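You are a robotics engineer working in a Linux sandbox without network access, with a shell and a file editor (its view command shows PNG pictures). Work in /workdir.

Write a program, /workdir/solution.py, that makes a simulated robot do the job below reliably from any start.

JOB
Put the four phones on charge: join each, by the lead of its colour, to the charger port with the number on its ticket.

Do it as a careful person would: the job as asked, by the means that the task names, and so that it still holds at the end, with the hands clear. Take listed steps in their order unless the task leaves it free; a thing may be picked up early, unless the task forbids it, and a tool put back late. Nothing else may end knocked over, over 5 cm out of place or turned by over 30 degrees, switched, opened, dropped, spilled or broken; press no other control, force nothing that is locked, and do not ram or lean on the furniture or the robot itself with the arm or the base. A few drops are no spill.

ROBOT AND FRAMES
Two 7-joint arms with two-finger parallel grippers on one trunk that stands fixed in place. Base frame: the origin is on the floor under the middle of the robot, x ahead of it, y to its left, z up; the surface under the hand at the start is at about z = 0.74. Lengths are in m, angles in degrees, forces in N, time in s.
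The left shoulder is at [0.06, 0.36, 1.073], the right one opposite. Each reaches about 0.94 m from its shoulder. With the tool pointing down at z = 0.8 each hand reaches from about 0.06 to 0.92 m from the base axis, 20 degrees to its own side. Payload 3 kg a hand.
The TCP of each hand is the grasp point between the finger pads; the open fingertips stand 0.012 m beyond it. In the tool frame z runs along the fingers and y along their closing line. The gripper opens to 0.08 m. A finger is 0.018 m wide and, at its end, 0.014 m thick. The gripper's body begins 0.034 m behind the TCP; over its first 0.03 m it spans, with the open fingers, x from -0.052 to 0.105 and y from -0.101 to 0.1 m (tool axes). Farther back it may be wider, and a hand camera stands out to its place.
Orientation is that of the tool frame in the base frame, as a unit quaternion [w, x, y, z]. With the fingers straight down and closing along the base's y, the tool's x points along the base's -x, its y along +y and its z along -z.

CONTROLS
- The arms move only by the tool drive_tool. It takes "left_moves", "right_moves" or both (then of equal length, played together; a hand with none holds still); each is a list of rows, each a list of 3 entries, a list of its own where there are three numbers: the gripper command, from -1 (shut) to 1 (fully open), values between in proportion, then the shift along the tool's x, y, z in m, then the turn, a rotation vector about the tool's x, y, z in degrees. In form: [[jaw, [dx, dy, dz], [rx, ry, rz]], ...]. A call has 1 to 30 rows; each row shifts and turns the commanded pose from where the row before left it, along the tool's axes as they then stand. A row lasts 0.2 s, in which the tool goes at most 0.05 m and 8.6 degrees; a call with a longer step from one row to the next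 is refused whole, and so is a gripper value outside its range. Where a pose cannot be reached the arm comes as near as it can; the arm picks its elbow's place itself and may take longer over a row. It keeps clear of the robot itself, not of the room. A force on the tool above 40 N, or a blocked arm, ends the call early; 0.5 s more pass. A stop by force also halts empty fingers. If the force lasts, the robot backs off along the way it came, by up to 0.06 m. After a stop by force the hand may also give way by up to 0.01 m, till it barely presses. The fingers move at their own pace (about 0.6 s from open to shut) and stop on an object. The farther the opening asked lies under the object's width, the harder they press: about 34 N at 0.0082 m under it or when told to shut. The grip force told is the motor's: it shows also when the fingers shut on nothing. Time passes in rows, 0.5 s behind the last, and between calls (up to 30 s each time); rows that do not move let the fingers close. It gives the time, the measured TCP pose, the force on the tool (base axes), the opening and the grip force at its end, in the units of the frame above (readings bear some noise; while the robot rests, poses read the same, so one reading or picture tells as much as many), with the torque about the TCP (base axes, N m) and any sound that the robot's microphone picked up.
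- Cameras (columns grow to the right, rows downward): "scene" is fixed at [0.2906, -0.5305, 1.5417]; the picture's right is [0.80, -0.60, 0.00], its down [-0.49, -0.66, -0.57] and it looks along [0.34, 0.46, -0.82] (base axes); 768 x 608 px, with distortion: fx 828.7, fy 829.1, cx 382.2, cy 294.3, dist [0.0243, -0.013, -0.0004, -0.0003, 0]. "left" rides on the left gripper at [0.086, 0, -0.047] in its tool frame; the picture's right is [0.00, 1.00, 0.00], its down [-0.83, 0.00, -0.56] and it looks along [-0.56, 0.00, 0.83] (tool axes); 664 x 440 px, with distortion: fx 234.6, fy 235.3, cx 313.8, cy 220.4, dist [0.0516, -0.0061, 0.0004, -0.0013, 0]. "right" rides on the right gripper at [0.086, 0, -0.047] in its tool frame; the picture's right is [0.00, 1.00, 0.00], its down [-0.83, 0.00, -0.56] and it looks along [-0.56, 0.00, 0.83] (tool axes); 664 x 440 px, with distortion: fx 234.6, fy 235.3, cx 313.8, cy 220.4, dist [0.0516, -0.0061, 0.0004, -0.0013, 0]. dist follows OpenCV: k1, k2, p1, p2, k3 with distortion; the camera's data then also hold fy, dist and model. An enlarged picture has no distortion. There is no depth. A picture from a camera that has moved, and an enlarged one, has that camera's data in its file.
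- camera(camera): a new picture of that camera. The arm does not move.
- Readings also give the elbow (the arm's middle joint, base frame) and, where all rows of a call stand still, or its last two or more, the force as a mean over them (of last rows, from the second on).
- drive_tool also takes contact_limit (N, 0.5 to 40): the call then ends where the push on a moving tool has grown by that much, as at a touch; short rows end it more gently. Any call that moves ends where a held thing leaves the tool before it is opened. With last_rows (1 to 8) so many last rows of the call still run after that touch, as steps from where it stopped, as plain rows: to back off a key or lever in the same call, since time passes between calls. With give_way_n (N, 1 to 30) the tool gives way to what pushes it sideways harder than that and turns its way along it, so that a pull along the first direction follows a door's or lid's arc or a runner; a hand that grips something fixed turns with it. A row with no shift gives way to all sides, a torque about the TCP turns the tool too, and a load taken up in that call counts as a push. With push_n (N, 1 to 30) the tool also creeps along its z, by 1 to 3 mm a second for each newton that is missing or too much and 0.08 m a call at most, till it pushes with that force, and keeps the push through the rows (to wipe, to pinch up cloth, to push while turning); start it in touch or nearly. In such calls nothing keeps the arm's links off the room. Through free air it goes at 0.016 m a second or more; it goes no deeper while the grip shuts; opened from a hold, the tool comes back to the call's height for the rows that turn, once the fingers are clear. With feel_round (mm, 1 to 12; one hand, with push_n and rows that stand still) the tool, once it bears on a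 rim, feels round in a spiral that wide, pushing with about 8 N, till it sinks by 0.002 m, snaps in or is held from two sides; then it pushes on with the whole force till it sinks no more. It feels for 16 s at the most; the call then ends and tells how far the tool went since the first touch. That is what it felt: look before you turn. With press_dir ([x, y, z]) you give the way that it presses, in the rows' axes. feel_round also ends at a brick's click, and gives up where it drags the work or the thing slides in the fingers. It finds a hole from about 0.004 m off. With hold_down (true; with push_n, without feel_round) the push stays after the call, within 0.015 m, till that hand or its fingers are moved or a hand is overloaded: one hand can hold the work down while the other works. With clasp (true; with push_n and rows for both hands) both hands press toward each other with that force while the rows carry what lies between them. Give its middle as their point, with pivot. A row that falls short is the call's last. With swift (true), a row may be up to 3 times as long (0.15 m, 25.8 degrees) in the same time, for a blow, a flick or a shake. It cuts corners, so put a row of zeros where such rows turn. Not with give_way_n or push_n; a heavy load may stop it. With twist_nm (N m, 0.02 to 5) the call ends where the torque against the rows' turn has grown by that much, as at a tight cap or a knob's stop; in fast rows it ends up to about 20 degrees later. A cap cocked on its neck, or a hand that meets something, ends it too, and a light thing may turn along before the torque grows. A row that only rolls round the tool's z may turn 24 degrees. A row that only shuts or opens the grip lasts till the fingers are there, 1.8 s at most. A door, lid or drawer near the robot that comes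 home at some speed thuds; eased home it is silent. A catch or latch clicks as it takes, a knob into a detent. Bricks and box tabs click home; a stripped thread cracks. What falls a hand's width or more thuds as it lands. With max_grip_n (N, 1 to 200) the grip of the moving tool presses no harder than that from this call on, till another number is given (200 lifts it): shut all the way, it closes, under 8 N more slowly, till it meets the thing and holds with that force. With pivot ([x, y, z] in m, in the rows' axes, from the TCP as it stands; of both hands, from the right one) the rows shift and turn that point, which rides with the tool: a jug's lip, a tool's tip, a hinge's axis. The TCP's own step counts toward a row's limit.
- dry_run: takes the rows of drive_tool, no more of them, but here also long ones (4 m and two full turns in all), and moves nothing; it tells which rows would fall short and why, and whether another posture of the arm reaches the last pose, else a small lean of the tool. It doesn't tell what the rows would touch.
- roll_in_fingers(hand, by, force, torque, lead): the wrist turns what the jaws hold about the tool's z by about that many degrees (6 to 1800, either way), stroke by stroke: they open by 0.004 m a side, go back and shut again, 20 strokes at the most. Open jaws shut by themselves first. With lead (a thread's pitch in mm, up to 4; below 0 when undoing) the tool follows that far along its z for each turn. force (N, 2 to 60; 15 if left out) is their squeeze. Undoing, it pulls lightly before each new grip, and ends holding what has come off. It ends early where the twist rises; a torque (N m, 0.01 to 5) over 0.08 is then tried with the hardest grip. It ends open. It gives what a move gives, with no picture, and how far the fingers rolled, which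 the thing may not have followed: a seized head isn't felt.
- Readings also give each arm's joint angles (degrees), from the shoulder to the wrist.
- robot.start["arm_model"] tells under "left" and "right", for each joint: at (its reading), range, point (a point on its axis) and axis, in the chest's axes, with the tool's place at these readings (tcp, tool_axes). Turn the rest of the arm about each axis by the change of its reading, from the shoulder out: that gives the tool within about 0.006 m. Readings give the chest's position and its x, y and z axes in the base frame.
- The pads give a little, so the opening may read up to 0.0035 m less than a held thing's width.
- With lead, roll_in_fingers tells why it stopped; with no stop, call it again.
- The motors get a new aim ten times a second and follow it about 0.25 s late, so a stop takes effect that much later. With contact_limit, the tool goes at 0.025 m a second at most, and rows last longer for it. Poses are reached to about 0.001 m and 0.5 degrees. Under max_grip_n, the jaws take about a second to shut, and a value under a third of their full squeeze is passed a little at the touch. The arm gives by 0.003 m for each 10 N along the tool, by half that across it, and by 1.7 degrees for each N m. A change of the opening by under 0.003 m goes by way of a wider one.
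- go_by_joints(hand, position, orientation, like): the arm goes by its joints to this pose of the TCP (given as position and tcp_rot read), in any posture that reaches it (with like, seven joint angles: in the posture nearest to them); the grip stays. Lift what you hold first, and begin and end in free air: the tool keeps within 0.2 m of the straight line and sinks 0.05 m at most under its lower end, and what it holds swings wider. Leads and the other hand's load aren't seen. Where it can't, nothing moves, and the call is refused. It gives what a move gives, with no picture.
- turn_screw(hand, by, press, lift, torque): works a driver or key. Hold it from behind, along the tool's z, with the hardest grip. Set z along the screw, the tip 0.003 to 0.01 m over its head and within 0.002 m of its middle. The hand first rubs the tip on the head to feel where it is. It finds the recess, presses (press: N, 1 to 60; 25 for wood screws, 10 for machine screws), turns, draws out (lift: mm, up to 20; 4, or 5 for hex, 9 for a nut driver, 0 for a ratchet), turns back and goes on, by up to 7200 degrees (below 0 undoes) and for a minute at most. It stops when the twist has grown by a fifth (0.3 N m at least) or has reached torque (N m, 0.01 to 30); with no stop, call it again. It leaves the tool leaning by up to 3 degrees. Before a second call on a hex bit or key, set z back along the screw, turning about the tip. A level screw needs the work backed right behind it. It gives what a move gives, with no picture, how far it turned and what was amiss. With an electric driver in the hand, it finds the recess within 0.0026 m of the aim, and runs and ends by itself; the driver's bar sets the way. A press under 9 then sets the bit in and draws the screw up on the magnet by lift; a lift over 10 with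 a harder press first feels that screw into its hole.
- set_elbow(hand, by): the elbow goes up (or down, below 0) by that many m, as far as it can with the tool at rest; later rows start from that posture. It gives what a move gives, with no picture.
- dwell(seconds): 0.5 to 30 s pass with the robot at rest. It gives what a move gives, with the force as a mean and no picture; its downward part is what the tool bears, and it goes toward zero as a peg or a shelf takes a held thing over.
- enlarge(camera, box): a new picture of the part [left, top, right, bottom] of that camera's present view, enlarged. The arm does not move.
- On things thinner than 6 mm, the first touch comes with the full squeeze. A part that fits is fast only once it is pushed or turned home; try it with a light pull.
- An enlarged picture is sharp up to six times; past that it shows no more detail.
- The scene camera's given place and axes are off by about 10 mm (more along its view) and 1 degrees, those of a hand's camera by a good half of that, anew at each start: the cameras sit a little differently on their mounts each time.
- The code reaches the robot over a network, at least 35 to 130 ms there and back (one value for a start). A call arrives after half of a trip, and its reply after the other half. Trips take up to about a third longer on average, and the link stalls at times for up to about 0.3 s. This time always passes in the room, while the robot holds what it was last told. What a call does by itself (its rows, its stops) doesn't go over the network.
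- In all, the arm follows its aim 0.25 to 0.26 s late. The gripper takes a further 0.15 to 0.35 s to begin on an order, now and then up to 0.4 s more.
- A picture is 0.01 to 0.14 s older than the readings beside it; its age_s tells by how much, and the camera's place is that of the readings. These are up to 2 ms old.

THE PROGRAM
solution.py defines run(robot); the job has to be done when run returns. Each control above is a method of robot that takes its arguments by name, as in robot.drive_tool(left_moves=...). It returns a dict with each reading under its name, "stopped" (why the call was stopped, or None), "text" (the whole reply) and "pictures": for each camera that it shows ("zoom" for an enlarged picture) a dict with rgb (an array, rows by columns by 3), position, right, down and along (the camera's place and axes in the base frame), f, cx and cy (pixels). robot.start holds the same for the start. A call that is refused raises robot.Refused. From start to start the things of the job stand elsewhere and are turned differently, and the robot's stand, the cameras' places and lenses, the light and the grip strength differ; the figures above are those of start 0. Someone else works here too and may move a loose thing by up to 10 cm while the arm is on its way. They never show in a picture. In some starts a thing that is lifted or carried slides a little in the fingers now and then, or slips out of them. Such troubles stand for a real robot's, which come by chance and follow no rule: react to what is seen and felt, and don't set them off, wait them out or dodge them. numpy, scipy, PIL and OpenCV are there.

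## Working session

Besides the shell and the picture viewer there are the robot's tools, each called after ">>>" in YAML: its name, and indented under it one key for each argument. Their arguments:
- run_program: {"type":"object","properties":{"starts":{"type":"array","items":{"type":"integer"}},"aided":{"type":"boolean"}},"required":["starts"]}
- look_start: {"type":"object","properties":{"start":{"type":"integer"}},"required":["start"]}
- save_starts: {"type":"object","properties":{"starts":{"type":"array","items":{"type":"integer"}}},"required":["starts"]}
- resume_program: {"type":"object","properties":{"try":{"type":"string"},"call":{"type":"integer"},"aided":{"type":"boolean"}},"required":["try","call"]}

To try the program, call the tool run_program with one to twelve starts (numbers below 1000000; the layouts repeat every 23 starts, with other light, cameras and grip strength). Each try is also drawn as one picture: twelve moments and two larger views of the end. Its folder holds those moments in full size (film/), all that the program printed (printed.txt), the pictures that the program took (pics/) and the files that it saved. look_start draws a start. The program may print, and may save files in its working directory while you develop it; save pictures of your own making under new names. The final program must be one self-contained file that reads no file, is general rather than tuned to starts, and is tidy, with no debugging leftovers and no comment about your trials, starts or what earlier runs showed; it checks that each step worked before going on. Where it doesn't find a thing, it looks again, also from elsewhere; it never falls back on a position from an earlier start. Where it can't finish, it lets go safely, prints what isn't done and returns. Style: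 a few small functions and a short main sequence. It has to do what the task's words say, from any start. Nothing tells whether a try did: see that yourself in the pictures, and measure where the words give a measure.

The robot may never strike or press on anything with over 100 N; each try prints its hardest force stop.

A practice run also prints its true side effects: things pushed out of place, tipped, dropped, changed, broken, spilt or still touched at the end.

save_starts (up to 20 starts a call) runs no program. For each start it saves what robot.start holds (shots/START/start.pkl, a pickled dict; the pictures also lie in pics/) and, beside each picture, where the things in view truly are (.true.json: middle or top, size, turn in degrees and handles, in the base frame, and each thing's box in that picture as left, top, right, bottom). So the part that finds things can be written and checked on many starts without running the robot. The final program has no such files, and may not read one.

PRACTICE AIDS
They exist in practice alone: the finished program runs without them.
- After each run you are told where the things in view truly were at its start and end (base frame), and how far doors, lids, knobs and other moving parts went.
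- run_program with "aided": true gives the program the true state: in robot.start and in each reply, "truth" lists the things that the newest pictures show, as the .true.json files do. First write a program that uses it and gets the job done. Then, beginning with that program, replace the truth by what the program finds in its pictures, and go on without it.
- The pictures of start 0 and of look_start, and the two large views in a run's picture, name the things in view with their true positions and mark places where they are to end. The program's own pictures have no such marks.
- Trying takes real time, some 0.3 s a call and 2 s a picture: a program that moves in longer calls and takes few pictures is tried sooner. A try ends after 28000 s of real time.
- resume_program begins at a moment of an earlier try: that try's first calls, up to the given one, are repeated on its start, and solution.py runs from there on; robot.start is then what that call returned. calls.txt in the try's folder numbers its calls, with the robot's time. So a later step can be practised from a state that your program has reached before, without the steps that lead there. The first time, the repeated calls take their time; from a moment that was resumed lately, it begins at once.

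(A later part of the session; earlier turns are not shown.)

```bash
cd /workdir && wc -l src/*.py dev/x2.py && cat dev/x2.py
```

```text
   78 src/a_head.py
  160 src/b_view.py
  266 src/c_rack.py
  227 src/d_plugs.py
  310 src/e_act.py
  220 src/z_main.py
   44 dev/x2.py
 1305 total
HANG = 0.42
def high_pose(hand, place, height):
    angles = np.array([yaw_of(place - hand.shoulder), 40, 0])
    return np.array([*(place + 0.03 * heading(angles[0]))[:2], hand.table + height]), angles
def lay_out(robot, hand, rack, spot, end, other):
    depth, left = rack.local(hand.position)
    top, angles = high_pose(hand, rack.middle - 0.13 * rack.inward + left * rack.left, HANG + 0.1)
    hand.move(hand.within_reach(top, angles), angles, step=0.02)
    robot.camera(camera='scene'); note('top', hand.position, TT(other))
    top, angles = high_pose(hand, spot, HANG + 0.1)
    note('spare', hand.spare_reach(top, angles))
    hand.move(hand.within_reach(top, angles), angles, step=0.015)
    for _ in range(3):
        robot.camera(camera='scene'); note('over', hand.position, spot, TT(other)); robot.dwell(seconds=0.5)
    t = np.linspace(0, 1, 25)[:, None]
    def track(k):
        c = [top, top - k * heading(angles[0]), end - k * rack.inward, end]
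        return ((1 - t) ** 3 * c[0] + 3 * t * (1 - t) ** 2 * c[1] + 3 * t * t * (1 - t) * c[2] + t ** 3 * c[3])[:, :2]
    laid = lambda p: np.append(0, np.cumsum(np.linalg.norm(np.diff(p, axis=0), axis=1)))
    k = min(np.arange(0.05, 0.3, 0.01), key=lambda k: abs(laid(track(k))[-1] - (HANG - 0.09)))
    p = track(k); u = laid(p) / laid(p)[-1]
    final = np.array([rack.yaw, PITCH, 0])
    note('k', k, p[:, 0].min())
    hand.follow([(np.array([*xy, hand.table + HANG + (0.09 - HANG) * f]), angles + (final - angles) * f) for xy, f in zip(p[::2], u[::2])], step=0.015)
    robot.camera(camera='scene'); note('laid', TT(other))
def _run(robot):
    hands, rack = restore(robot, '015_start%d' % (0 if abs(robot.start['left_position'][0] - 0.5691) < 0.001 else 1))
    for name, y in ((('red','narrow'), .02), (('green','narrow'), -.03), (('blue','wide'), -.14), (('yellow','wide'), .14)):
      try:
        other = (name[0], 'wide' if name[1] == 'narrow' else 'narrow')
        for n in (name, other):
            plans = survey(hands, rack, (0, 0))
            plugs = find_plugs(plans, rack, name[0]); note('==', n, TT(n))
            plug = plugs[n[1]]
            hand = hands_for(hands, rack, plug)[0]; make_room(hands, hand)
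            plug, plan = look_closely(hand, rack, plug)
            g = grasp_for(hand, rack, plug, plan, 0); note('grasp', g and (round(g.cost), g.angles, g.ahead))
            take(hand, rack, g); hand.rise(step=0.015)
            if n == name:
                lay_out(robot, hand, rack, rack.middle - 0.085 * rack.inward + y * rack.left, rack.port(*n) - 0.11 * rack.inward, other)
            if g.hold is None or not insert(hand, rack, plug, g.hold): come_free(hand, rack)
      except Exception as t:
        note('TROUBLE', repr(t)); retreat(robot, hands, rack)
    retreat(robot, hands, rack); survey(hands, rack, (0, 0))
```

```bash
cd /workdir && cat src/a_head.py src/b_view.py src/c_rack.py
```

```text
"""Join each phone, by the lead of its colour, to the charger port named on its ticket.

Lengths are in metres, angles in degrees and forces in newtons, in the robot's base frame.
"""
from collections import Counter
from dataclasses import dataclass, field, replace
from functools import cached_property
from itertools import combinations, permutations, product

import cv2
import numpy as np
from scipy.optimize import least_squares, linear_sum_assignment
from scipy.spatial.transform import Rotation

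HUES = {"red": 4, "yellow": 48, "green": 133, "blue": 222}
SATURATION = {"red": 0.75, "yellow": 0.85, "green": 0.6, "blue": 0.72}
TABLE_Z = 0.74
PORT_HEIGHT, PHONE_HEIGHT, CHARGER_HEIGHT = 0.046, 0.0525, 0.085
PORT_SPACING = 0.036
BODY = {"wide": (0.026, 0.016, 0.008), "narrow": (0.024, 0.012, 0.008)}  # length, width, thickness
TONGUE = {"wide": 0.009, "narrow": 0.007}
SLEEVE = 0.009  # length of the sleeve behind a plug's body
SPAN = 0.30  # how far apart a lead's plugs may be with the lead still slack
BERTH = 0.048  # how far to the side of its ports a lead may come to lie, with room for a finger
STRIDE = 0.004  # between the places of a traced lead
CARRY_HEIGHT = 0.105  # of the grasp point over the table: the fingertips then clear the charger
PITCH = 10  # forward lean of the fingers: it adds reach and keeps the hand clear of the charger
UP = np.array([0.0, 0.0, 1.0])


class Trouble(Exception):
    """A step did not work; the text says how."""


def heading(yaw):
    angle = np.radians(yaw)
    return np.stack([np.cos(angle), np.sin(angle), 0 * angle], -1)


def yaw_of(direction):
    return np.degrees(np.arctan2(direction[1], direction[0]))


def turned(points, yaw):
    return points @ np.array([heading(yaw), heading(yaw + 90), UP])


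def wrapped(angle):
    return (angle + 180) % 360 - 180


def box_points(xs, ys, zs, step=0.01):
    ranges = [np.linspace(low, high, int(np.ceil((high - low) / step)) + 1) for low, high in (xs, ys, zs)]
    return np.stack(np.meshgrid(*ranges), -1).reshape(-1, 3)


def tool_axes(yaw, pitch, roll=0.0):
    """Fingers down, swung forward by pitch and sideways by roll, the whole turned by yaw."""
    return Rotation.from_euler("ZXY", [yaw, roll, 180 - pitch], degrees=True).as_matrix()


def grid(origin, step_down, step_right, shape):
    """Points of a plane, laid out like the pixels of a picture."""
    rows, columns = np.mgrid[:shape[0], :shape[1]]
    return origin + rows[..., None] * np.asarray(step_down) + columns[..., None] * np.asarray(step_right)


def best_match(image, template):
    """Score and sub-pixel (row, column) of the template's middle where it fits best."""
    score = cv2.matchTemplate(image, template, cv2.TM_CCOEFF_NORMED)
    r, c = np.unravel_index(score.argmax(), score.shape)
    if not (0 < r < score.shape[0] - 1 and 0 < c < score.shape[1] - 1):
        return 0.0, None
    before, after = score[[r - 1, r], [c, c - 1]], score[[r + 1, r], [c, c + 1]]
    shift = (after - before) / (2 * (2 * score[r, c] - before - after) + 1e-9)
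    return float(score[r, c]), np.array([r, c]) + shift + (np.array(template.shape) - 1) / 2


# ---------------------------------------------------------------- cameras and arms

class View:
    """A picture from a hand's camera, with the geometry to map places onto it."""

    def __init__(self, picture, hand, enlarged=False):
        self.hand, self.tool_place, self.tool_axes = hand, hand.position, hand.axes
        self.rgb = picture["rgb"].astype(np.float32)
        self.focal = np.array([picture["f"], picture.get("fy", picture["f"])])
        self.centre = np.array([picture["cx"], picture["cy"]])
        self.dist = np.asarray(picture.get("dist", np.zeros(5)), float)
        self.given_place = np.asarray(picture["position"], float)
        self.given_axes = Rotation.from_matrix(np.transpose([picture[k] for k in ("right", "down", "along")]))
        self.clear = np.ones(self.rgb.shape[:2], np.float32)
        if not enlarged:
            self.clear[int(self.centre[1] + 0.28 * self.focal[1]):] = 0  # the fingers show there

    def pose(self, mount=None):
        """True place and axes of the camera; mount is its shift and turn from the given ones."""
        mount = self.hand.mount if mount is None else mount
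        axes = self.given_axes * Rotation.from_rotvec(mount[3:6])
        return self.given_place + self.given_axes.apply(mount[:3]), axes.as_matrix()

    def from_tool(self, points):
        return self.tool_place + points @ self.tool_axes.T

    def bearings(self, points, mount=None):
        place, axes = self.pose(mount)
        local = (points - place) @ axes
        return local / np.maximum(local[..., 2:], 1e-3)

    def pixels(self, points):
        x, y, _ = np.moveaxis(self.bearings(points), -1, 0)
        k1, k2, p1, p2, k3 = self.dist
        r2 = np.minimum(x * x + y * y, 4.0)
        gain = 1 + r2 * (k1 + r2 * (k2 + r2 * k3))
        bent = [x * gain + 2 * p1 * x * y + p2 * (r2 + 2 * x * x), y * gain + p1 * (r2 + 2 * y * y) + 2 * p2 * x * y]
        return np.stack(bent, -1) * self.focal + self.centre

    def sample(self, points, *images):
        """The images' values at a grid of places."""
        where = self.pixels(points).astype(np.float32)
        return [cv2.remap(image, where, None, cv2.INTER_LINEAR) for image in images]

    def on_level(self, bearings, z, mount=None):
        place, axes = self.pose(mount)
        rays = bearings @ axes.T
        return place + rays * (z - place[2]) / rays[..., 2:]

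    @cached_property
    def colours(self):
        """For each lead colour, how strongly (0 to 1) each pixel shows it."""
        hue, saturation, value = cv2.split(cv2.cvtColor(self.rgb / self.hand.grey, cv2.COLOR_RGB2HSV))
        vivid = saturation * value / (value + 0.02)
        near = {name: abs(wrapped(hue - own)) for name, own in HUES.items()}
        reach = {"red": 16, "yellow": 16, "green": 45, "blue": 45}
        return {name: np.clip(vivid / SATURATION[name] / 0.6 - 0.45, 0, 1) * np.clip((reach[name] - near[name]) / 5, 0, 1)
                for name in HUES}


class Hand:
    """One arm with its gripper and camera."""

    def __init__(self, robot, name):
        self.robot, self.name = robot, name
        self.side = 1 if name == "left" else -1
        self.shoulder = np.array([0.06, 0.36 * self.side, 1.073])
        self.mount, self.grey, self.table = np.zeros(6), np.ones(3, np.float32), TABLE_Z
        self.ports = {}  # the ports' places as this hand's camera measured them
        self.grip_box = None  # the part of the camera's picture that shows what the fingers hold
        self.angles, self.jaw = np.array([0.0, 0.0, 0.0]), 1.0
        self.tried = []  # where it has tried to grasp
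        self.heard_pop = False  # the sound of a plug leaving its port
        self.read(robot.start)

    def read(self, reply):
        self.position = np.array(reply[self.name + "_position"], float)
        self.axes = Rotation.from_quat(np.roll(reply[self.name + "_tcp_rot"], -1)).as_matrix()
        self.force = np.array(reply[self.name + "_force"], float)
        self.opening = reply[self.name + "_grip_width"]
        self.heard_pop |= "pop" in reply["text"].partition("heard")[2]
        return reply

    def spare_reach(self, position, angles):
        """How far the arm is from being stretched out at that pose."""
        fingers = tool_axes(*angles)[:, 2]
        span = position - 0.207 * fingers - self.shoulder
        along = span @ fingers
        return 0.719 - np.hypot(along, np.sqrt(span @ span - along ** 2) - 0.088)

    def within_reach(self, position, angles):
        """The position, drawn toward the shoulder as far as the arm needs."""
        position = np.array(position, float)
        inward = (self.shoulder - position) * [1, 1, 0]
        while self.spare_reach(position, angles) < 0.02:
            position += 0.005 * inward / np.linalg.norm(inward)
        return position

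    def drive(self, rows, **options):
        for first in range(0, len(rows), 30):
            reply = self.read(self.robot.drive_tool(**{self.name + "_moves": rows[first:first + 30]}, **options))
            if reply["stopped"]:
                break
        return reply

    def measured_angles(self, near_yaw):
        yaw, roll, lean = Rotation.from_matrix(self.axes @ tool_axes(0, 0).T).as_euler("ZXY", degrees=True)
        return np.array([near_yaw + wrapped(yaw - near_yaw), -lean, roll])

    def follow(self, waypoints, step=0.04, **options):
        """Go through (position, angles) in straight lines. With options, a stop is the caller's affair."""
        position, angles, rows = self.position, self.measured_angles(self.angles[0]), []
        for goal, goal_angles in waypoints:
            shift, turn = goal - position, goal_angles - angles
            count = int(max(np.linalg.norm(shift) / step, np.abs(turn).sum() / 7)) + 1
            poses = [tool_axes(*(angles + turn * k / count)) for k in range(count + 1)]
            rows += [[self.jaw, (shift @ a / count).tolist(), Rotation.from_matrix(a.T @ b).as_rotvec(degrees=True).tolist()]
                     for a, b in zip(poses, poses[1:])]
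            position, angles = goal, np.array(goal_angles, float)
        reply, halfway, self.angles = self.drive(rows, **options), (self.angles[0] + angles[0]) / 2, angles
        if not options and (reply["stopped"] or np.linalg.norm(position - self.position) > 0.02):
            self.angles = self.measured_angles(halfway)
            raise Trouble(f"the {self.name} arm did not get where it was sent ({reply['stopped']})")
        return reply

    def move(self, position, angles=None, **options):
        """Go in a straight line; angles are yaw, pitch and roll."""
        return self.follow([(position, self.angles if angles is None else angles)], **options)

    def settle(self, position, tolerance=0.0007):
        """Correct the position until the readings agree with it."""
        for _ in range(5):
            miss = position - self.position
            if np.abs(miss).max() < tolerance:
                break
            self.move(self.position + 0.75 * miss)

    def grip(self, opening):
        self.jaw = opening / 0.04 - 1
        self.drive([[self.jaw, [0, 0, 0], [0, 0, 0]]])

    def look(self, box=None):
        self.read(self.robot.dwell(seconds=0.5))
        if box is None:
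            return View(self.robot.camera(camera=self.name)["pictures"][self.name], self)
        return View(self.robot.enlarge(camera=self.name, box=box)["pictures"]["zoom"], self, enlarged=True)

    def look_from(self, position, angles):
        self.move(self.within_reach(position, angles), angles)
        return self.look()

    def rise(self, step=0.04):
        if self.position[2] < self.table + CARRY_HEIGHT - 0.005:
            self.move(np.array([*self.position[:2], self.table + CARRY_HEIGHT]), step=step)

    def park(self):
        self.rise()
        self.move(np.array([0.5, 0.43 * self.side, 1.0]), (0, 0, 0))


# ---------------------------------------------------------------- camera calibration

def table_patches(view, points):
    """The table's grain seen from above, and where nothing covers it."""
    balanced = view.rgb / view.hand.grey
    tint = cv2.blur(np.ptp(balanced, axis=2) / (balanced.max(2) + 0.07), (3, 3))
    grain, bare = view.sample(points, np.log(balanced.mean(2) + 0.07), view.clear * (tint < 0.17))
    grain = cv2.GaussianBlur(grain, (0, 0), 0.8) - cv2.GaussianBlur(grain, (0, 0), 3)
    return grain, cv2.erode((bare > 0.99).astype(np.uint8), np.ones((29, 29)), borderValue=0)


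def match_table(views, points, search):
    """Bearings of the same spots of the table in pairs of views."""
    maps, half, matches = [table_patches(view, points) for view in views], 12, []
    edge = half + search
    for (a, (grain_a, bare_a)), (b, (grain_b, bare_b)) in combinations(zip(views, maps), 2):
        pairs = []
        for r, c in product(range(edge, points.shape[0] - edge, 16), range(edge, points.shape[1] - edge, 16)):
            if bare_a[r, c] and bare_b[r, c]:
                score, at = best_match(grain_b[r - edge:r + edge + 1, c - edge:c + edge + 1],
                                       grain_a[r - half:r + half + 1, c - half:c + half + 1])
                if score > 0.72:
                    pairs.append([points[r, c], points[r, c] + np.append(at - edge, 0) * 0.001])
        if pairs:
            pairs = np.array(pairs)
            matches.append((a, a.bearings(pairs[:, 0]), b, b.bearings(pairs[:, 1])))
    return matches


def calibrate(hand, views, front):
    """Find the camera's true mounting and the table's height, such that all views agree."""
    def misfit(x):
        gaps = [(a.on_level(p, x[6], x) - b.on_level(q, x[6], x))[:, :2].ravel() for a, p, b, q in matches]
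        return 1000 * np.concatenate(gaps)

    for search, scale in ((16, 1.0), (5, 0.3), (3, 0.2)):
        points = grid(np.array([front[0] - 0.24, front[1] - 0.27, hand.table]), [0.001, 0, 0], [0, 0.001, 0], (245, 540))
        matches = match_table(views, points, search)
        if len(matches) < len(views):
            raise Trouble(f"the {hand.name} camera shows too little of the table")
        fit = least_squares(misfit, np.append(hand.mount, hand.table), loss="soft_l1", f_scale=scale, x_scale=0.005)
        fit = least_squares(misfit, fit.x, loss="cauchy", f_scale=scale, x_scale=0.005)
        hand.mount, hand.table = fit.x[:6], fit.x[6]
    note("calibrated", hand.name, len(fit.fun), np.median(abs(fit.fun)), hand.mount[:3] * 1000, np.degrees(hand.mount[3:]), hand.table)
    if np.median(abs(fit.fun)) > 0.5:
        raise Trouble(f"the {hand.name} camera's views disagree")


# ---------------------------------------------------------------- phones, charger and tickets

@dataclass
class Rack:
    """The row of phones with the charger among them."""
    middle: np.ndarray  # middle of the line of the charger's ports
    yaw: float  # direction in which plugs go in
    phones: dict  # colour -> place of the phone's port
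    slots: dict = field(default_factory=dict)  # colour -> its charger port, counted from the left
    seated: set = field(default_factory=set)  # (colour, kind) of the plugs that are in

    @property
    def inward(self):
        return heading(self.yaw)

    @property
    def left(self):
        return heading(self.yaw + 90)

    def local(self, points):
        """Depth behind the ports' face and distance to the left of the charger's middle."""
        return (points - self.middle) @ self.inward, (points - self.middle) @ self.left

    def port(self, colour, kind, hand=None):
        """Where a plug belongs, by that hand's own measure if it has one."""
        if kind == "narrow":
            name, place = colour, self.phones[colour]
        else:
            name = self.slots[colour]
            place = self.middle + (1.5 - name) * PORT_SPACING * self.left
        return hand.ports.get(name, np.array([*place[:2], hand.table + PORT_HEIGHT])) if hand else place

    def box_of(self, colour, kind=None):
        """A phone or a seated plug as a box: depth from, to; left from, to; height from, to."""
        left = self.local(self.port(colour, kind or "narrow"))[1]
        if kind:
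            return -0.038, 0, left - 0.009, left + 0.009, PORT_HEIGHT - 0.006, PORT_HEIGHT + 0.007
        return 0, 0.16, left - 0.04, left + 0.04, PORT_HEIGHT - 0.008, PHONE_HEIGHT

    def boxes(self):
        """All that stands on the table."""
        boxes = [(0, 0.11, -0.079, 0.079, 0, CHARGER_HEIGHT)] + [self.box_of(*name) for name in self.seated]
        for colour in self.phones:
            _, _, right, left, _, top = phone = self.box_of(colour)
            strap = (0.085, 0.115, right - 0.01, left + 0.01, 0, top + 0.007)
            boxes += [phone, strap, (0.005, 0.16, right - 0.014, left + 0.014, 0, 0.04)]
        return boxes

    def height(self, points, margin):
        """The height over the table of whatever stands within margin of each point."""
        depth, left = self.local(points)
        return np.max([top * ((depth > d0 - margin) & (depth < d1 + margin) & (left > l0 - margin) & (left < l1 + margin))
                       for d0, d1, l0, l1, _, top in self.boxes()], axis=0)

    def face(self, middle, half_width, half_height, pixel):
        """An upright picture grid on the ports' face."""
        shape = (2 * round(half_height / pixel) + 1, 2 * round(half_width / pixel) + 1)
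        corner = middle + pixel * (shape[0] // 2 * UP + shape[1] // 2 * self.left)
        return grid(corner, -pixel * UP, -pixel * self.left, shape)


def find_phone(views, colour):
    """The place of a phone's port, from its coloured frame round a dark screen with a white ticket."""
    points = grid(np.array([0.6, -0.55, TABLE_Z + PHONE_HEIGHT]), [0.002, 0, 0], [0, 0.002, 0], (200, 550))
    frame, screen, ticket = np.zeros((3, 42, 39), np.float32)
    frame[:3, 4:-4] = frame[4:, :3] = frame[4:, -3:] = 1
    screen[4:-2, 4:7] = screen[4:-2, -7:-4] = screen[33:, 4:-4] = 1
    ticket[8:29, 9:14] = ticket[8:29, -14:-9] = 1
    best, place = 0.3, None
    for view in views:
        light = (view.rgb / view.hand.grey).min(2)
        layers = view.sample(points, view.colours[colour], np.clip(1.6 - 2 * light, 0, 1), np.clip(light, 0, 1))
        score = np.prod([cv2.matchTemplate(layer, part / part.sum(), cv2.TM_CCORR)
                         for layer, part in zip(layers, (frame, screen, ticket))], axis=0)
        r, c = np.unravel_index(score.argmax(), score.shape)
        if score[r, c] > best:
            best, place = score[r, c], points[r, c + 19] + (PORT_HEIGHT - PHONE_HEIGHT) * UP
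    if place is None:
        raise Trouble(f"the {colour} phone is not to be seen")
    return place


def line_yaw(points):
    """The direction square to a row of points."""
    points = np.array(points)
    return -np.degrees(np.arctan(np.polyfit(points[:, 1], points[:, 0], 1)[0]))


def find_rack(views):
    """The phones, and the charger in the widest gap between them."""
    phones = {colour: find_phone(views, colour) for colour in HUES}
    row = np.array(sorted(phones.values(), key=lambda place: place[1]))
    gap = np.diff(row[:, 1]).argmax()
    return Rack(row[gap:gap + 2].mean(0), line_yaw(row), phones)


def sight_port(view, rack, guess, width, height, search):
    """Where a dark opening of that size shows on the face near the guess, or None."""
    pixel, margin = 0.00025, 0.002
    points = rack.face(guess, width / 2 + margin + search, height / 2 + margin + search, pixel)
    bright, clear = view.sample(points, view.rgb.max(2), view.clear)
    towards = guess - view.pose()[0]
    if clear.min() < 0.99 or towards @ rack.inward < 0.5 * np.linalg.norm(towards):
        return None
    hole = np.zeros((2 * round(height / 2 / pixel) + 1, 2 * round(width / 2 / pixel) + 1), np.float32)
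    template = cv2.GaussianBlur(np.pad(hole, round(margin / pixel), constant_values=1), (0, 0), 2.5)
    score, at = best_match(bright, template)
    return points[0, 0] - pixel * (at[0] * UP + at[1] * rack.left) if score > 0.75 else None


def locate_port(views, rack, guess, width, height):
    """A port's place where the lines of sight from several views meet, or None."""
    for search in (0.009, 0.002):
        sights = [(view.pose()[0], sight_port(view, rack, guess, width, height, search)) for view in views]
        sights = [(eye, (spot - eye) / np.linalg.norm(spot - eye)) for eye, spot in sights if spot is not None]
        if len(sights) < 2:
            return None
        eyes, rays = np.moveaxis(sights, 1, 0)
        fit = least_squares(lambda x: np.append(np.cross(x - eyes, rays), 0.02 * (x - guess)), guess,
                            loss="soft_l1", f_scale=0.0003, x_scale=0.001, gtol=None)
        guess = fit.x
    return guess


def locate_ports(views, rack):
    """All ports that these views show: the phones' by colour, the charger's by place from the left."""
    ports = {colour: locate_port(views, rack, place, 0.009, 0.004) for colour, place in rack.phones.items()}
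    for slot in range(4):
        ports[slot] = locate_port(views, rack, rack.middle + (1.5 - slot) * PORT_SPACING * rack.left, 0.0135, 0.0055)
    return {name: place for name, place in ports.items() if place is not None}


def glyph(picture):
    """The digit in the middle of an upright picture, scaled to a standard size, or None."""
    _, ink = cv2.threshold(np.clip(picture, 0, 255).astype(np.uint8), 0, 1, cv2.THRESH_BINARY_INV | cv2.THRESH_OTSU)
    count, labels, stats, _ = cv2.connectedComponentsWithStats(ink)
    inner = [k for k in range(1, count) if stats[k, 0] > 0 and stats[k, 0] + stats[k, 2] < ink.shape[1]]
    if not inner:
        return None
    k = max(inner, key=lambda k: stats[k, 4])
    left, top, width, height = stats[k, :4]
    scale = 48 / height
    shift = [[scale, 0, 20 - scale * (left + width / 2)], [0, scale, 4 - scale * top]]
    digit = cv2.GaussianBlur(cv2.warpAffine((labels == k).astype(np.float32), np.array(shift), (40, 56)), (0, 0), 1.5)
    return (digit - digit.mean()) / digit.std()


def glyphs(views, points):
    """The digit on a grid of places, from each view that shows all of it."""
    samples = [view.sample(points, view.rgb.mean(2), view.clear) for view in views]
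    digits = [glyph(picture) for picture, clear in samples if clear.min() > 0.99]
    return [digit for digit in digits if digit is not None]


def read_tickets(views, rack):
    """For each phone, the charger port whose printed number looks like the one on its ticket."""
    labels = [glyphs(views, rack.face(rack.middle + (1.5 - slot) * PORT_SPACING * rack.left + 0.0215 * UP,
                                      0.014, 0.0155, 0.0004)) for slot in range(4)]
    likeness = np.zeros((4, 4))
    for row, (colour, port) in enumerate(rack.phones.items()):
        corner = port + 0.063 * rack.inward + 0.021 * rack.left + (PHONE_HEIGHT - PORT_HEIGHT) * UP
        ticket = glyphs(views, grid(corner, -0.0005 * rack.inward, -0.0005 * rack.left, (104, 85)))
        if not ticket or not all(labels):
            raise Trouble(f"the {colour} phone's ticket or the charger's numbers can't be seen")
        likeness[row] = [np.median([np.mean(a * b) for a, b in product(ticket, label)]) for label in labels]
    rows, slots = linear_sum_assignment(-likeness)
    note("tickets", slots, likeness[rows, slots])
    if likeness[rows, slots].min() < 0.75:
        raise Trouble("the tickets can't be read")
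    return dict(zip(rack.phones, slots.tolist()))


def overview(hand, aside):
    """A view of the whole work place; it also tells what grey looks like to this camera."""
    view = hand.look_from([0.6 + aside, (0.17 + aside) * hand.side, 1.0], (0, 15, 0))
    points = grid(np.array([0.58, -0.25, TABLE_Z]), [0.005, 0, 0], [0, 0.005, 0], (30, 100))
    rgb, clear = view.sample(points, view.rgb, view.clear)
    hand.grey = np.median(rgb[clear > 0.99], axis=0)
    return view


def study_half(hand, rack, aside):
    """Look at this hand's half of the rack from several poses, and calibrate its camera on them."""
    poses = [(-0.08, 0.20, 0.17, -45, 10, 0), (-0.05, 0.20, 0.12, 0, 10, 0), (-0.10, 0.17, 0.15, 0, 0, 20),
             (-0.07, 0.12, 0.13, 0, 22, 0), (-0.10, 0.12, 0.14, 0, -10, 0), (-0.10, 0.06, 0.15, 0, 5, -20),
             (-0.05, 0.04, 0.12, 0, 10, 0), (-0.07, 0.06, 0.16, 45, 10, 0)]
    views = []
    for depth, out, height, yaw, pitch, roll in poses:
        place = rack.middle + (depth + aside / 2) * rack.inward + (out + aside) * hand.side * rack.left
        views.append(hand.look_from([*place[:2], TABLE_Z + height], (rack.yaw + yaw * hand.side, pitch, -roll * hand.side)))
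    hand.park()
    calibrate(hand, views, rack.middle + 0.12 * hand.side * rack.left)
    column, row = views[0].pixels(views[0].from_tool(np.array([-0.002, 0, 0.009]))).astype(int).tolist()
    hand.grip_box = [column - 66, row - 44, column + 66, row + 44]
    return views


def study_rack(hands, aside):
    """Find the rack, each hand's ports in it, and which charger port each phone is to have."""
    wide_views = [overview(hand, aside) for hand in hands]
    for hand in hands:
        hand.park()
    rack = find_rack(wide_views)
    close_views = [study_half(hand, rack, aside) for hand in hands]
    rack = find_rack(wide_views)
    for hand, views in zip(hands, close_views):
        hand.ports = locate_ports(views, rack)
    ports = {name: [hand.ports[name] for hand in hands if name in hand.ports] for name in (*HUES, *range(4))}
    if not all(ports.values()):
        raise Trouble("not all ports are to be seen")
    ports = {name: np.mean(places, axis=0) for name, places in ports.items()}
    rack = Rack(np.mean([ports[slot] for slot in range(4)], axis=0), line_yaw(list(ports.values())),
                {colour: ports[colour] for colour in HUES})
    note("rack", rack.middle, rack.yaw, {n: (hands[0].ports[n] - hands[1].ports[n]) * 1000 for n in ports if all(n in h.ports for h in hands)})
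    rack.slots = read_tickets(wide_views + sum(close_views, []), rack)
    return rack
```

```bash
cd /workdir && cat src/d_plugs.py
```

```text
# ---------------------------------------------------------------- seeing plugs and leads

@dataclass
class Plug:
    colour: str
    kind: str
    place: np.ndarray  # middle of its body
    yaw: float  # the way its tongue points
    misfit: float = 0.0
    on_edge: bool = False

    @property
    def name(self):
        return self.colour, self.kind


def plug_shape(kind, on_edge=False):
    """Points on a plug's rounded body and on its sleeve; x points to the tongue."""
    ball = np.array([p for p in product((0, 0.5, 1), repeat=3) if max(p) == 1])
    corner = np.array(BODY[kind]) / 2 + 0.0018 * (ball / np.linalg.norm(ball, axis=1, keepdims=True) - 1)
    body = np.vstack([corner * signs for signs in product((-1, 1), repeat=3)])
    ring = np.array([np.roll(heading(angle), 1) for angle in range(0, 360, 20)])
    rear = np.array([-BODY[kind][0] / 2, 0, 0])
    sleeve = np.vstack([rear + 0.0037 * ring, rear - [SLEEVE, 0, 0] + 0.0028 * ring])
    return [body[:, [0, 2, 1]] if on_edge else body, sleeve]


def fill_hull(image, pixels):
    cv2.fillConvexPoly(image, cv2.convexHull(np.round(pixels * 16).astype(np.int32)), 1, shift=4)


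class Plan:
    """A view redrawn as from straight above, at the level of the leads, without the phones and seated plugs."""

    def __init__(self, view, rack, middle, half_size, pixel, level=0.004):
        self.view, self.pixel, self.eye = view, pixel, view.pose()[0]
        shape = tuple(2 * round(half / pixel) + 1 for half in half_size)
        self.origin = np.array([*(middle[:2] - pixel * (np.array(shape) // 2)), view.hand.table + level])
        points = grid(self.origin, [pixel, 0, 0], [0, pixel, 0], shape)
        clear, *layers = view.sample(points, view.clear, *view.colours.values())
        self.seen, self.colours = clear > 0.99, {}
        for colour, layer in zip(HUES, layers):
            hidden = np.zeros(shape, np.uint8)
            for kind in [None] + [kind for kind in BODY if (colour, kind) in rack.seated]:
                corners = np.array(list(product(*np.reshape(rack.box_of(colour, kind), (3, 2)) + [-0.003, 0.003])))
                fill_hull(hidden, self.pixels(turned(corners, rack.yaw) + [*rack.middle[:2], view.hand.table]))
            self.colours[colour] = layer * (clear > 0.99) * (hidden == 0)
            self.seen &= hidden == 0
        self.clutter = np.max(list(self.colours.values()), axis=0)

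    @cached_property
    def bulky(self):
        """Where something broader than a lead lies."""
        disc = cv2.getStructuringElement(cv2.MORPH_ELLIPSE, (2 * round(0.0036 / self.pixel) + 1,) * 2)
        return cv2.morphologyEx(self.clutter, cv2.MORPH_OPEN, disc)

    def others(self, colour):
        return np.max([layer for name, layer in self.colours.items() if name != colour], axis=0)

    def pixels(self, points):
        """Column and row at which the points show."""
        rays = points - self.eye
        level = self.eye + rays * (self.origin[2] - self.eye[2]) / np.minimum(rays[..., 2:], -1e-3)
        return (level - self.origin)[..., 1::-1] / self.pixel

    def place(self, row, column):
        return self.origin + self.pixel * np.array([row, column, 0])

    def at(self, layer, points):
        columns, rows = np.moveaxis(np.round(self.pixels(points)).astype(int), -1, 0)
        return layer[np.clip(rows, 0, layer.shape[0] - 1), np.clip(columns, 0, layer.shape[1] - 1)]


def fit_lying(plan, colour, kind, on_edge=False):
    """The pose near the plan's middle at which a plug's outline best fits the colour."""
    own, others = plan.colours[colour], plan.others(colour)
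    missing = np.clip(1 - own - 0.75 * others - 0.5 * ~plan.seen, 0, 1).astype(np.float32)
    centre, half = np.array(own.shape) // 2, round(0.028 / plan.pixel)
    middle = plan.place(*centre) + (BODY[kind][1] / 2 - 0.004) * on_edge * UP
    disc = cv2.getStructuringElement(cv2.MORPH_ELLIPSE, (2 * round(0.0035 / plan.pixel) + 1,) * 2)
    parts = plug_shape(kind, on_edge)
    parts.append(np.array(list(product((-0.02, -0.04), (-0.006, 0.006), (0,)))))  # where the lead leaves

    def attempt(yaw):
        body, sleeve, lead = masks = np.zeros((3, 2 * half + 1, 2 * half + 1), np.float32)
        for mask, part in zip(masks, parts):
            fill_hull(mask, plan.pixels(middle + turned(part, yaw)) - centre[::-1] + half)
        inside = np.maximum(body, sleeve)
        rim = cv2.dilate(inside, disc) * (1 - inside) * (1 - lead)
        cost = cv2.matchTemplate(missing, inside, cv2.TM_CCORR) + cv2.matchTemplate(own, rim, cv2.TM_CCORR)
        r, c = np.unravel_index(cost.argmin(), cost.shape)
        place = [*plan.place(r + half, c + half)[:2], middle[2]]
        return Plug(colour, kind, np.array(place), wrapped(yaw), cost[r, c] / inside.sum(), on_edge)

    rough = min(map(attempt, range(0, 360, 12)), key=lambda plug: plug.misfit)
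    return min((attempt(rough.yaw + turn) for turn in np.arange(-7.5, 8, 1.5)), key=lambda plug: plug.misfit)


def thick_spots(plan, colour, count=4):
    """Places where a colour is broader than a lead."""
    size = round(0.009 / plan.pixel)
    thick = cv2.blur(plan.colours[colour], (size, size))
    for _ in range(count):
        r, c = np.unravel_index(cv2.blur(thick, (size, size)).argmax(), thick.shape)
        if thick[r, c] < 0.55:
            return
        yield plan.place(r, c)
        cv2.circle(thick, (int(c), int(r)), round(0.018 / plan.pixel), 0, -1)


def find_plugs(plans, rack, colour):
    """The loose plugs of a lead, by kind; one that doesn't show is left out."""
    kinds = [kind for kind in BODY if (colour, kind) not in rack.seated]
    fits = []
    for plan in plans:
        for spot in thick_spots(plan, colour):
            nearest = min(np.linalg.norm(spot - other.eye) for other in plans)
            if np.linalg.norm(spot - plan.eye) < nearest + 0.06:
                patch = Plan(plan.view, rack, spot, (0.038, 0.038), 0.001)
                fits.append([fit_lying(patch, colour, kind) for kind in kinds])
    options = [[None] + [fit[k] for fit in fits] for k in range(len(kinds))]

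    def cost(choice):
        found = [plug for plug in choice if plug]
        same = len(found) == 2 and np.linalg.norm(found[0].place - found[1].place) < 0.011
        return sum(plug.misfit if plug else 0.55 for plug in choice) + 10 * same

    return {plug.kind: plug for plug in min(product(*options), key=cost) if plug}


def survey(hands, rack, shift):
    """Plans of the table in front of the rack, one from each hand; shift is forward and outward."""
    plans = []
    for hand in sorted(hands, key=lambda hand: hand.side * rack.local(hand.position)[1]):
        place = rack.middle + (shift[0] - 0.1) * rack.inward + (0.2 + shift[1]) * hand.side * rack.left
        view = hand.look_from([*place[:2], hand.table + 0.19], (rack.yaw, -3, 0))
        plans.append(Plan(view, rack, hand.position + [0.03, 0, 0], (0.2, 0.34), 0.001))
    return plans


def nearest_plan(plans, place):
    return min(plans, key=lambda plan: np.linalg.norm(plan.eye - place))


def look_down(hand, rack, place, height):
    """A view from the camera at that height over the place."""
    angles = (rack.yaw, -10, 0)
    return hand.look_from([*place[:2], hand.table + height] - tool_axes(*angles) @ [0.086, 0, -0.047], angles)


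def look_closely(hand, rack, plug):
    """See a plug from above; gives its exact pose, or None, and a plan of what lies round it."""
    for _ in range(3):
        view = look_down(hand, rack, plug.place - 0.012 * rack.inward, 0.175)
        patch = Plan(view, rack, plug.place, (0.045, 0.045), 0.0005)
        fits = [fit_lying(patch, plug.colour, kind, on_edge) for kind, on_edge in product(BODY, (False, True))
                if (plug.colour, kind) not in rack.seated]
        seen = min(fits, key=lambda fit: fit.misfit + 0.06 * fit.on_edge)
        note("close", seen, [round(float(f.misfit), 2) for f in fits], TRUTHOF(seen))
        if seen.misfit > 0.5 or np.linalg.norm(seen.place - plug.place) < 0.014:
            break
        plug = seen
    return seen if seen.misfit <= 0.5 else None, Plan(view, rack, plug.place, (0.08, 0.08), 0.0005)


def looks_seated(hand, rack, name):
    """Whether a plug, seen from above, sits square and right home in its port."""
    home = rack.port(*name, hand) - BODY[name[1]][0] / 2 * rack.inward
    view = look_down(hand, rack, home - 0.02 * rack.inward, 0.18)
    seen = fit_lying(Plan(view, replace(rack, seated=set()), home, (0.033, 0.033), 0.0004, home[2] - hand.table), *name)
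    depth, left = np.subtract(rack.local(seen.place), rack.local(home))
    note("seated?", name, depth * 1000, left * 1000, seen.yaw - rack.yaw, seen.misfit, TRUTHOF(seen))
    return seen.misfit < 0.35 and abs(seen.yaw - rack.yaw) < 4 and depth > -0.0011 and abs(left) < 0.002


def trace_lead(plan, colour, start, yaw):
    """Places along a lead that leaves start about that way, as far as it shows; it may pass under others."""
    own = cv2.GaussianBlur(plan.colours[colour], (0, 0), 0.001 / plan.pixel)
    worth = np.max([own, 0.42 * plan.others(colour), 0.35 * ~plan.seen], axis=0) - 0.5
    turns = np.arange(-21, 22, 7)
    yaws, scores = yaw + 2.0 * turns, np.zeros(len(turns))
    paths = np.tile(plan.place(*plan.pixels(start)[::-1]), (len(turns), 1, 1))
    best, best_score = paths[0], 0
    while scores[0] > best_score - 2.5 and paths.shape[1] * STRIDE < 1.5 * SPAN:
        yaws = (yaws[:, None] + turns).ravel()
        ends = np.repeat(paths[:, -1], len(turns), axis=0) + STRIDE * heading(yaws)
        scores = (scores[:, None] - (turns / 35) ** 2).ravel() + plan.at(worth, ends)
        keep = np.argsort(-scores)[:80]
        yaws, scores, paths = yaws[keep], scores[keep], np.hstack([paths[keep // len(turns)], ends[keep, None]])
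        if scores[0] > best_score:
            best, best_score = paths[0], scores[0]
    return best


def see_hold(view, plug, hold):
    """How a plug sits in the fingers, from its near and far edges in an enlarged view, or None.

    A hold is the x and z of the body's middle in the tool's frame, and the pitch that sets it level.
    """
    half = 0.37 * BODY[plug.kind][1]
    points = grid(np.array([hold[0] - 0.04, -half, hold[1]]), [0.0001, 0, 0], [0, half / 10, 0], (800, 21))
    own, rgb = view.sample(view.from_tool(points), cv2.GaussianBlur(view.colours[plug.colour], (0, 0), 1.0), view.rgb)
    cover = (own > 0.15).mean(1)
    runs = np.flatnonzero(np.diff(np.concatenate([[0], cover > 0.9, [0]]))).reshape(-1, 2)
    if not len(runs):
        return None
    first, near = runs[np.diff(runs).argmax()]
    faded = np.flatnonzero(cover[:first + 1] < 0.5).max(initial=0)  # the top may mirror the room before it ends
    profile = np.log(np.median(rgb, axis=1) + 20)
    sharpness = np.linalg.norm(profile[6:] - profile[:-6], axis=1)
    far = 3 + np.argmax(sharpness * np.exp(-((np.arange(len(sharpness)) + 13 - faded) / 50) ** 2))
    eye, body = (view.pose()[0] - view.tool_place) @ view.tool_axes, plug_shape(plug.kind)[0]

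    def slopes(places):
        return np.arctan2(places[:, 0] - eye[0], places[:, 2] - eye[2])

    def misfit(x):
        outline = slopes([x[0], 0, x[1]] + body @ tool_axes(0, x[2]))
        gaps = [outline.min(), outline.max()] - slopes(points[[far, near - 1], 10])
        return np.append(gaps / 0.002, (x - hold) / [0.002, 0.005, 10])

    fit = least_squares(misfit, hold, x_scale=[0.001, 0.001, 3])
    SHOW(view, [view.pixels(view.from_tool([fit.x[0], 0, fit.x[1]] + body @ tool_axes(0, fit.x[2])))])
    note("hold", fit.x * [1000, 1000, 1], "from", hold * [1000, 1000, 1], 2 * fit.cost, HELDTRUTH(view.hand, plug))
    return fit.x if fit.cost < 6 else None
```

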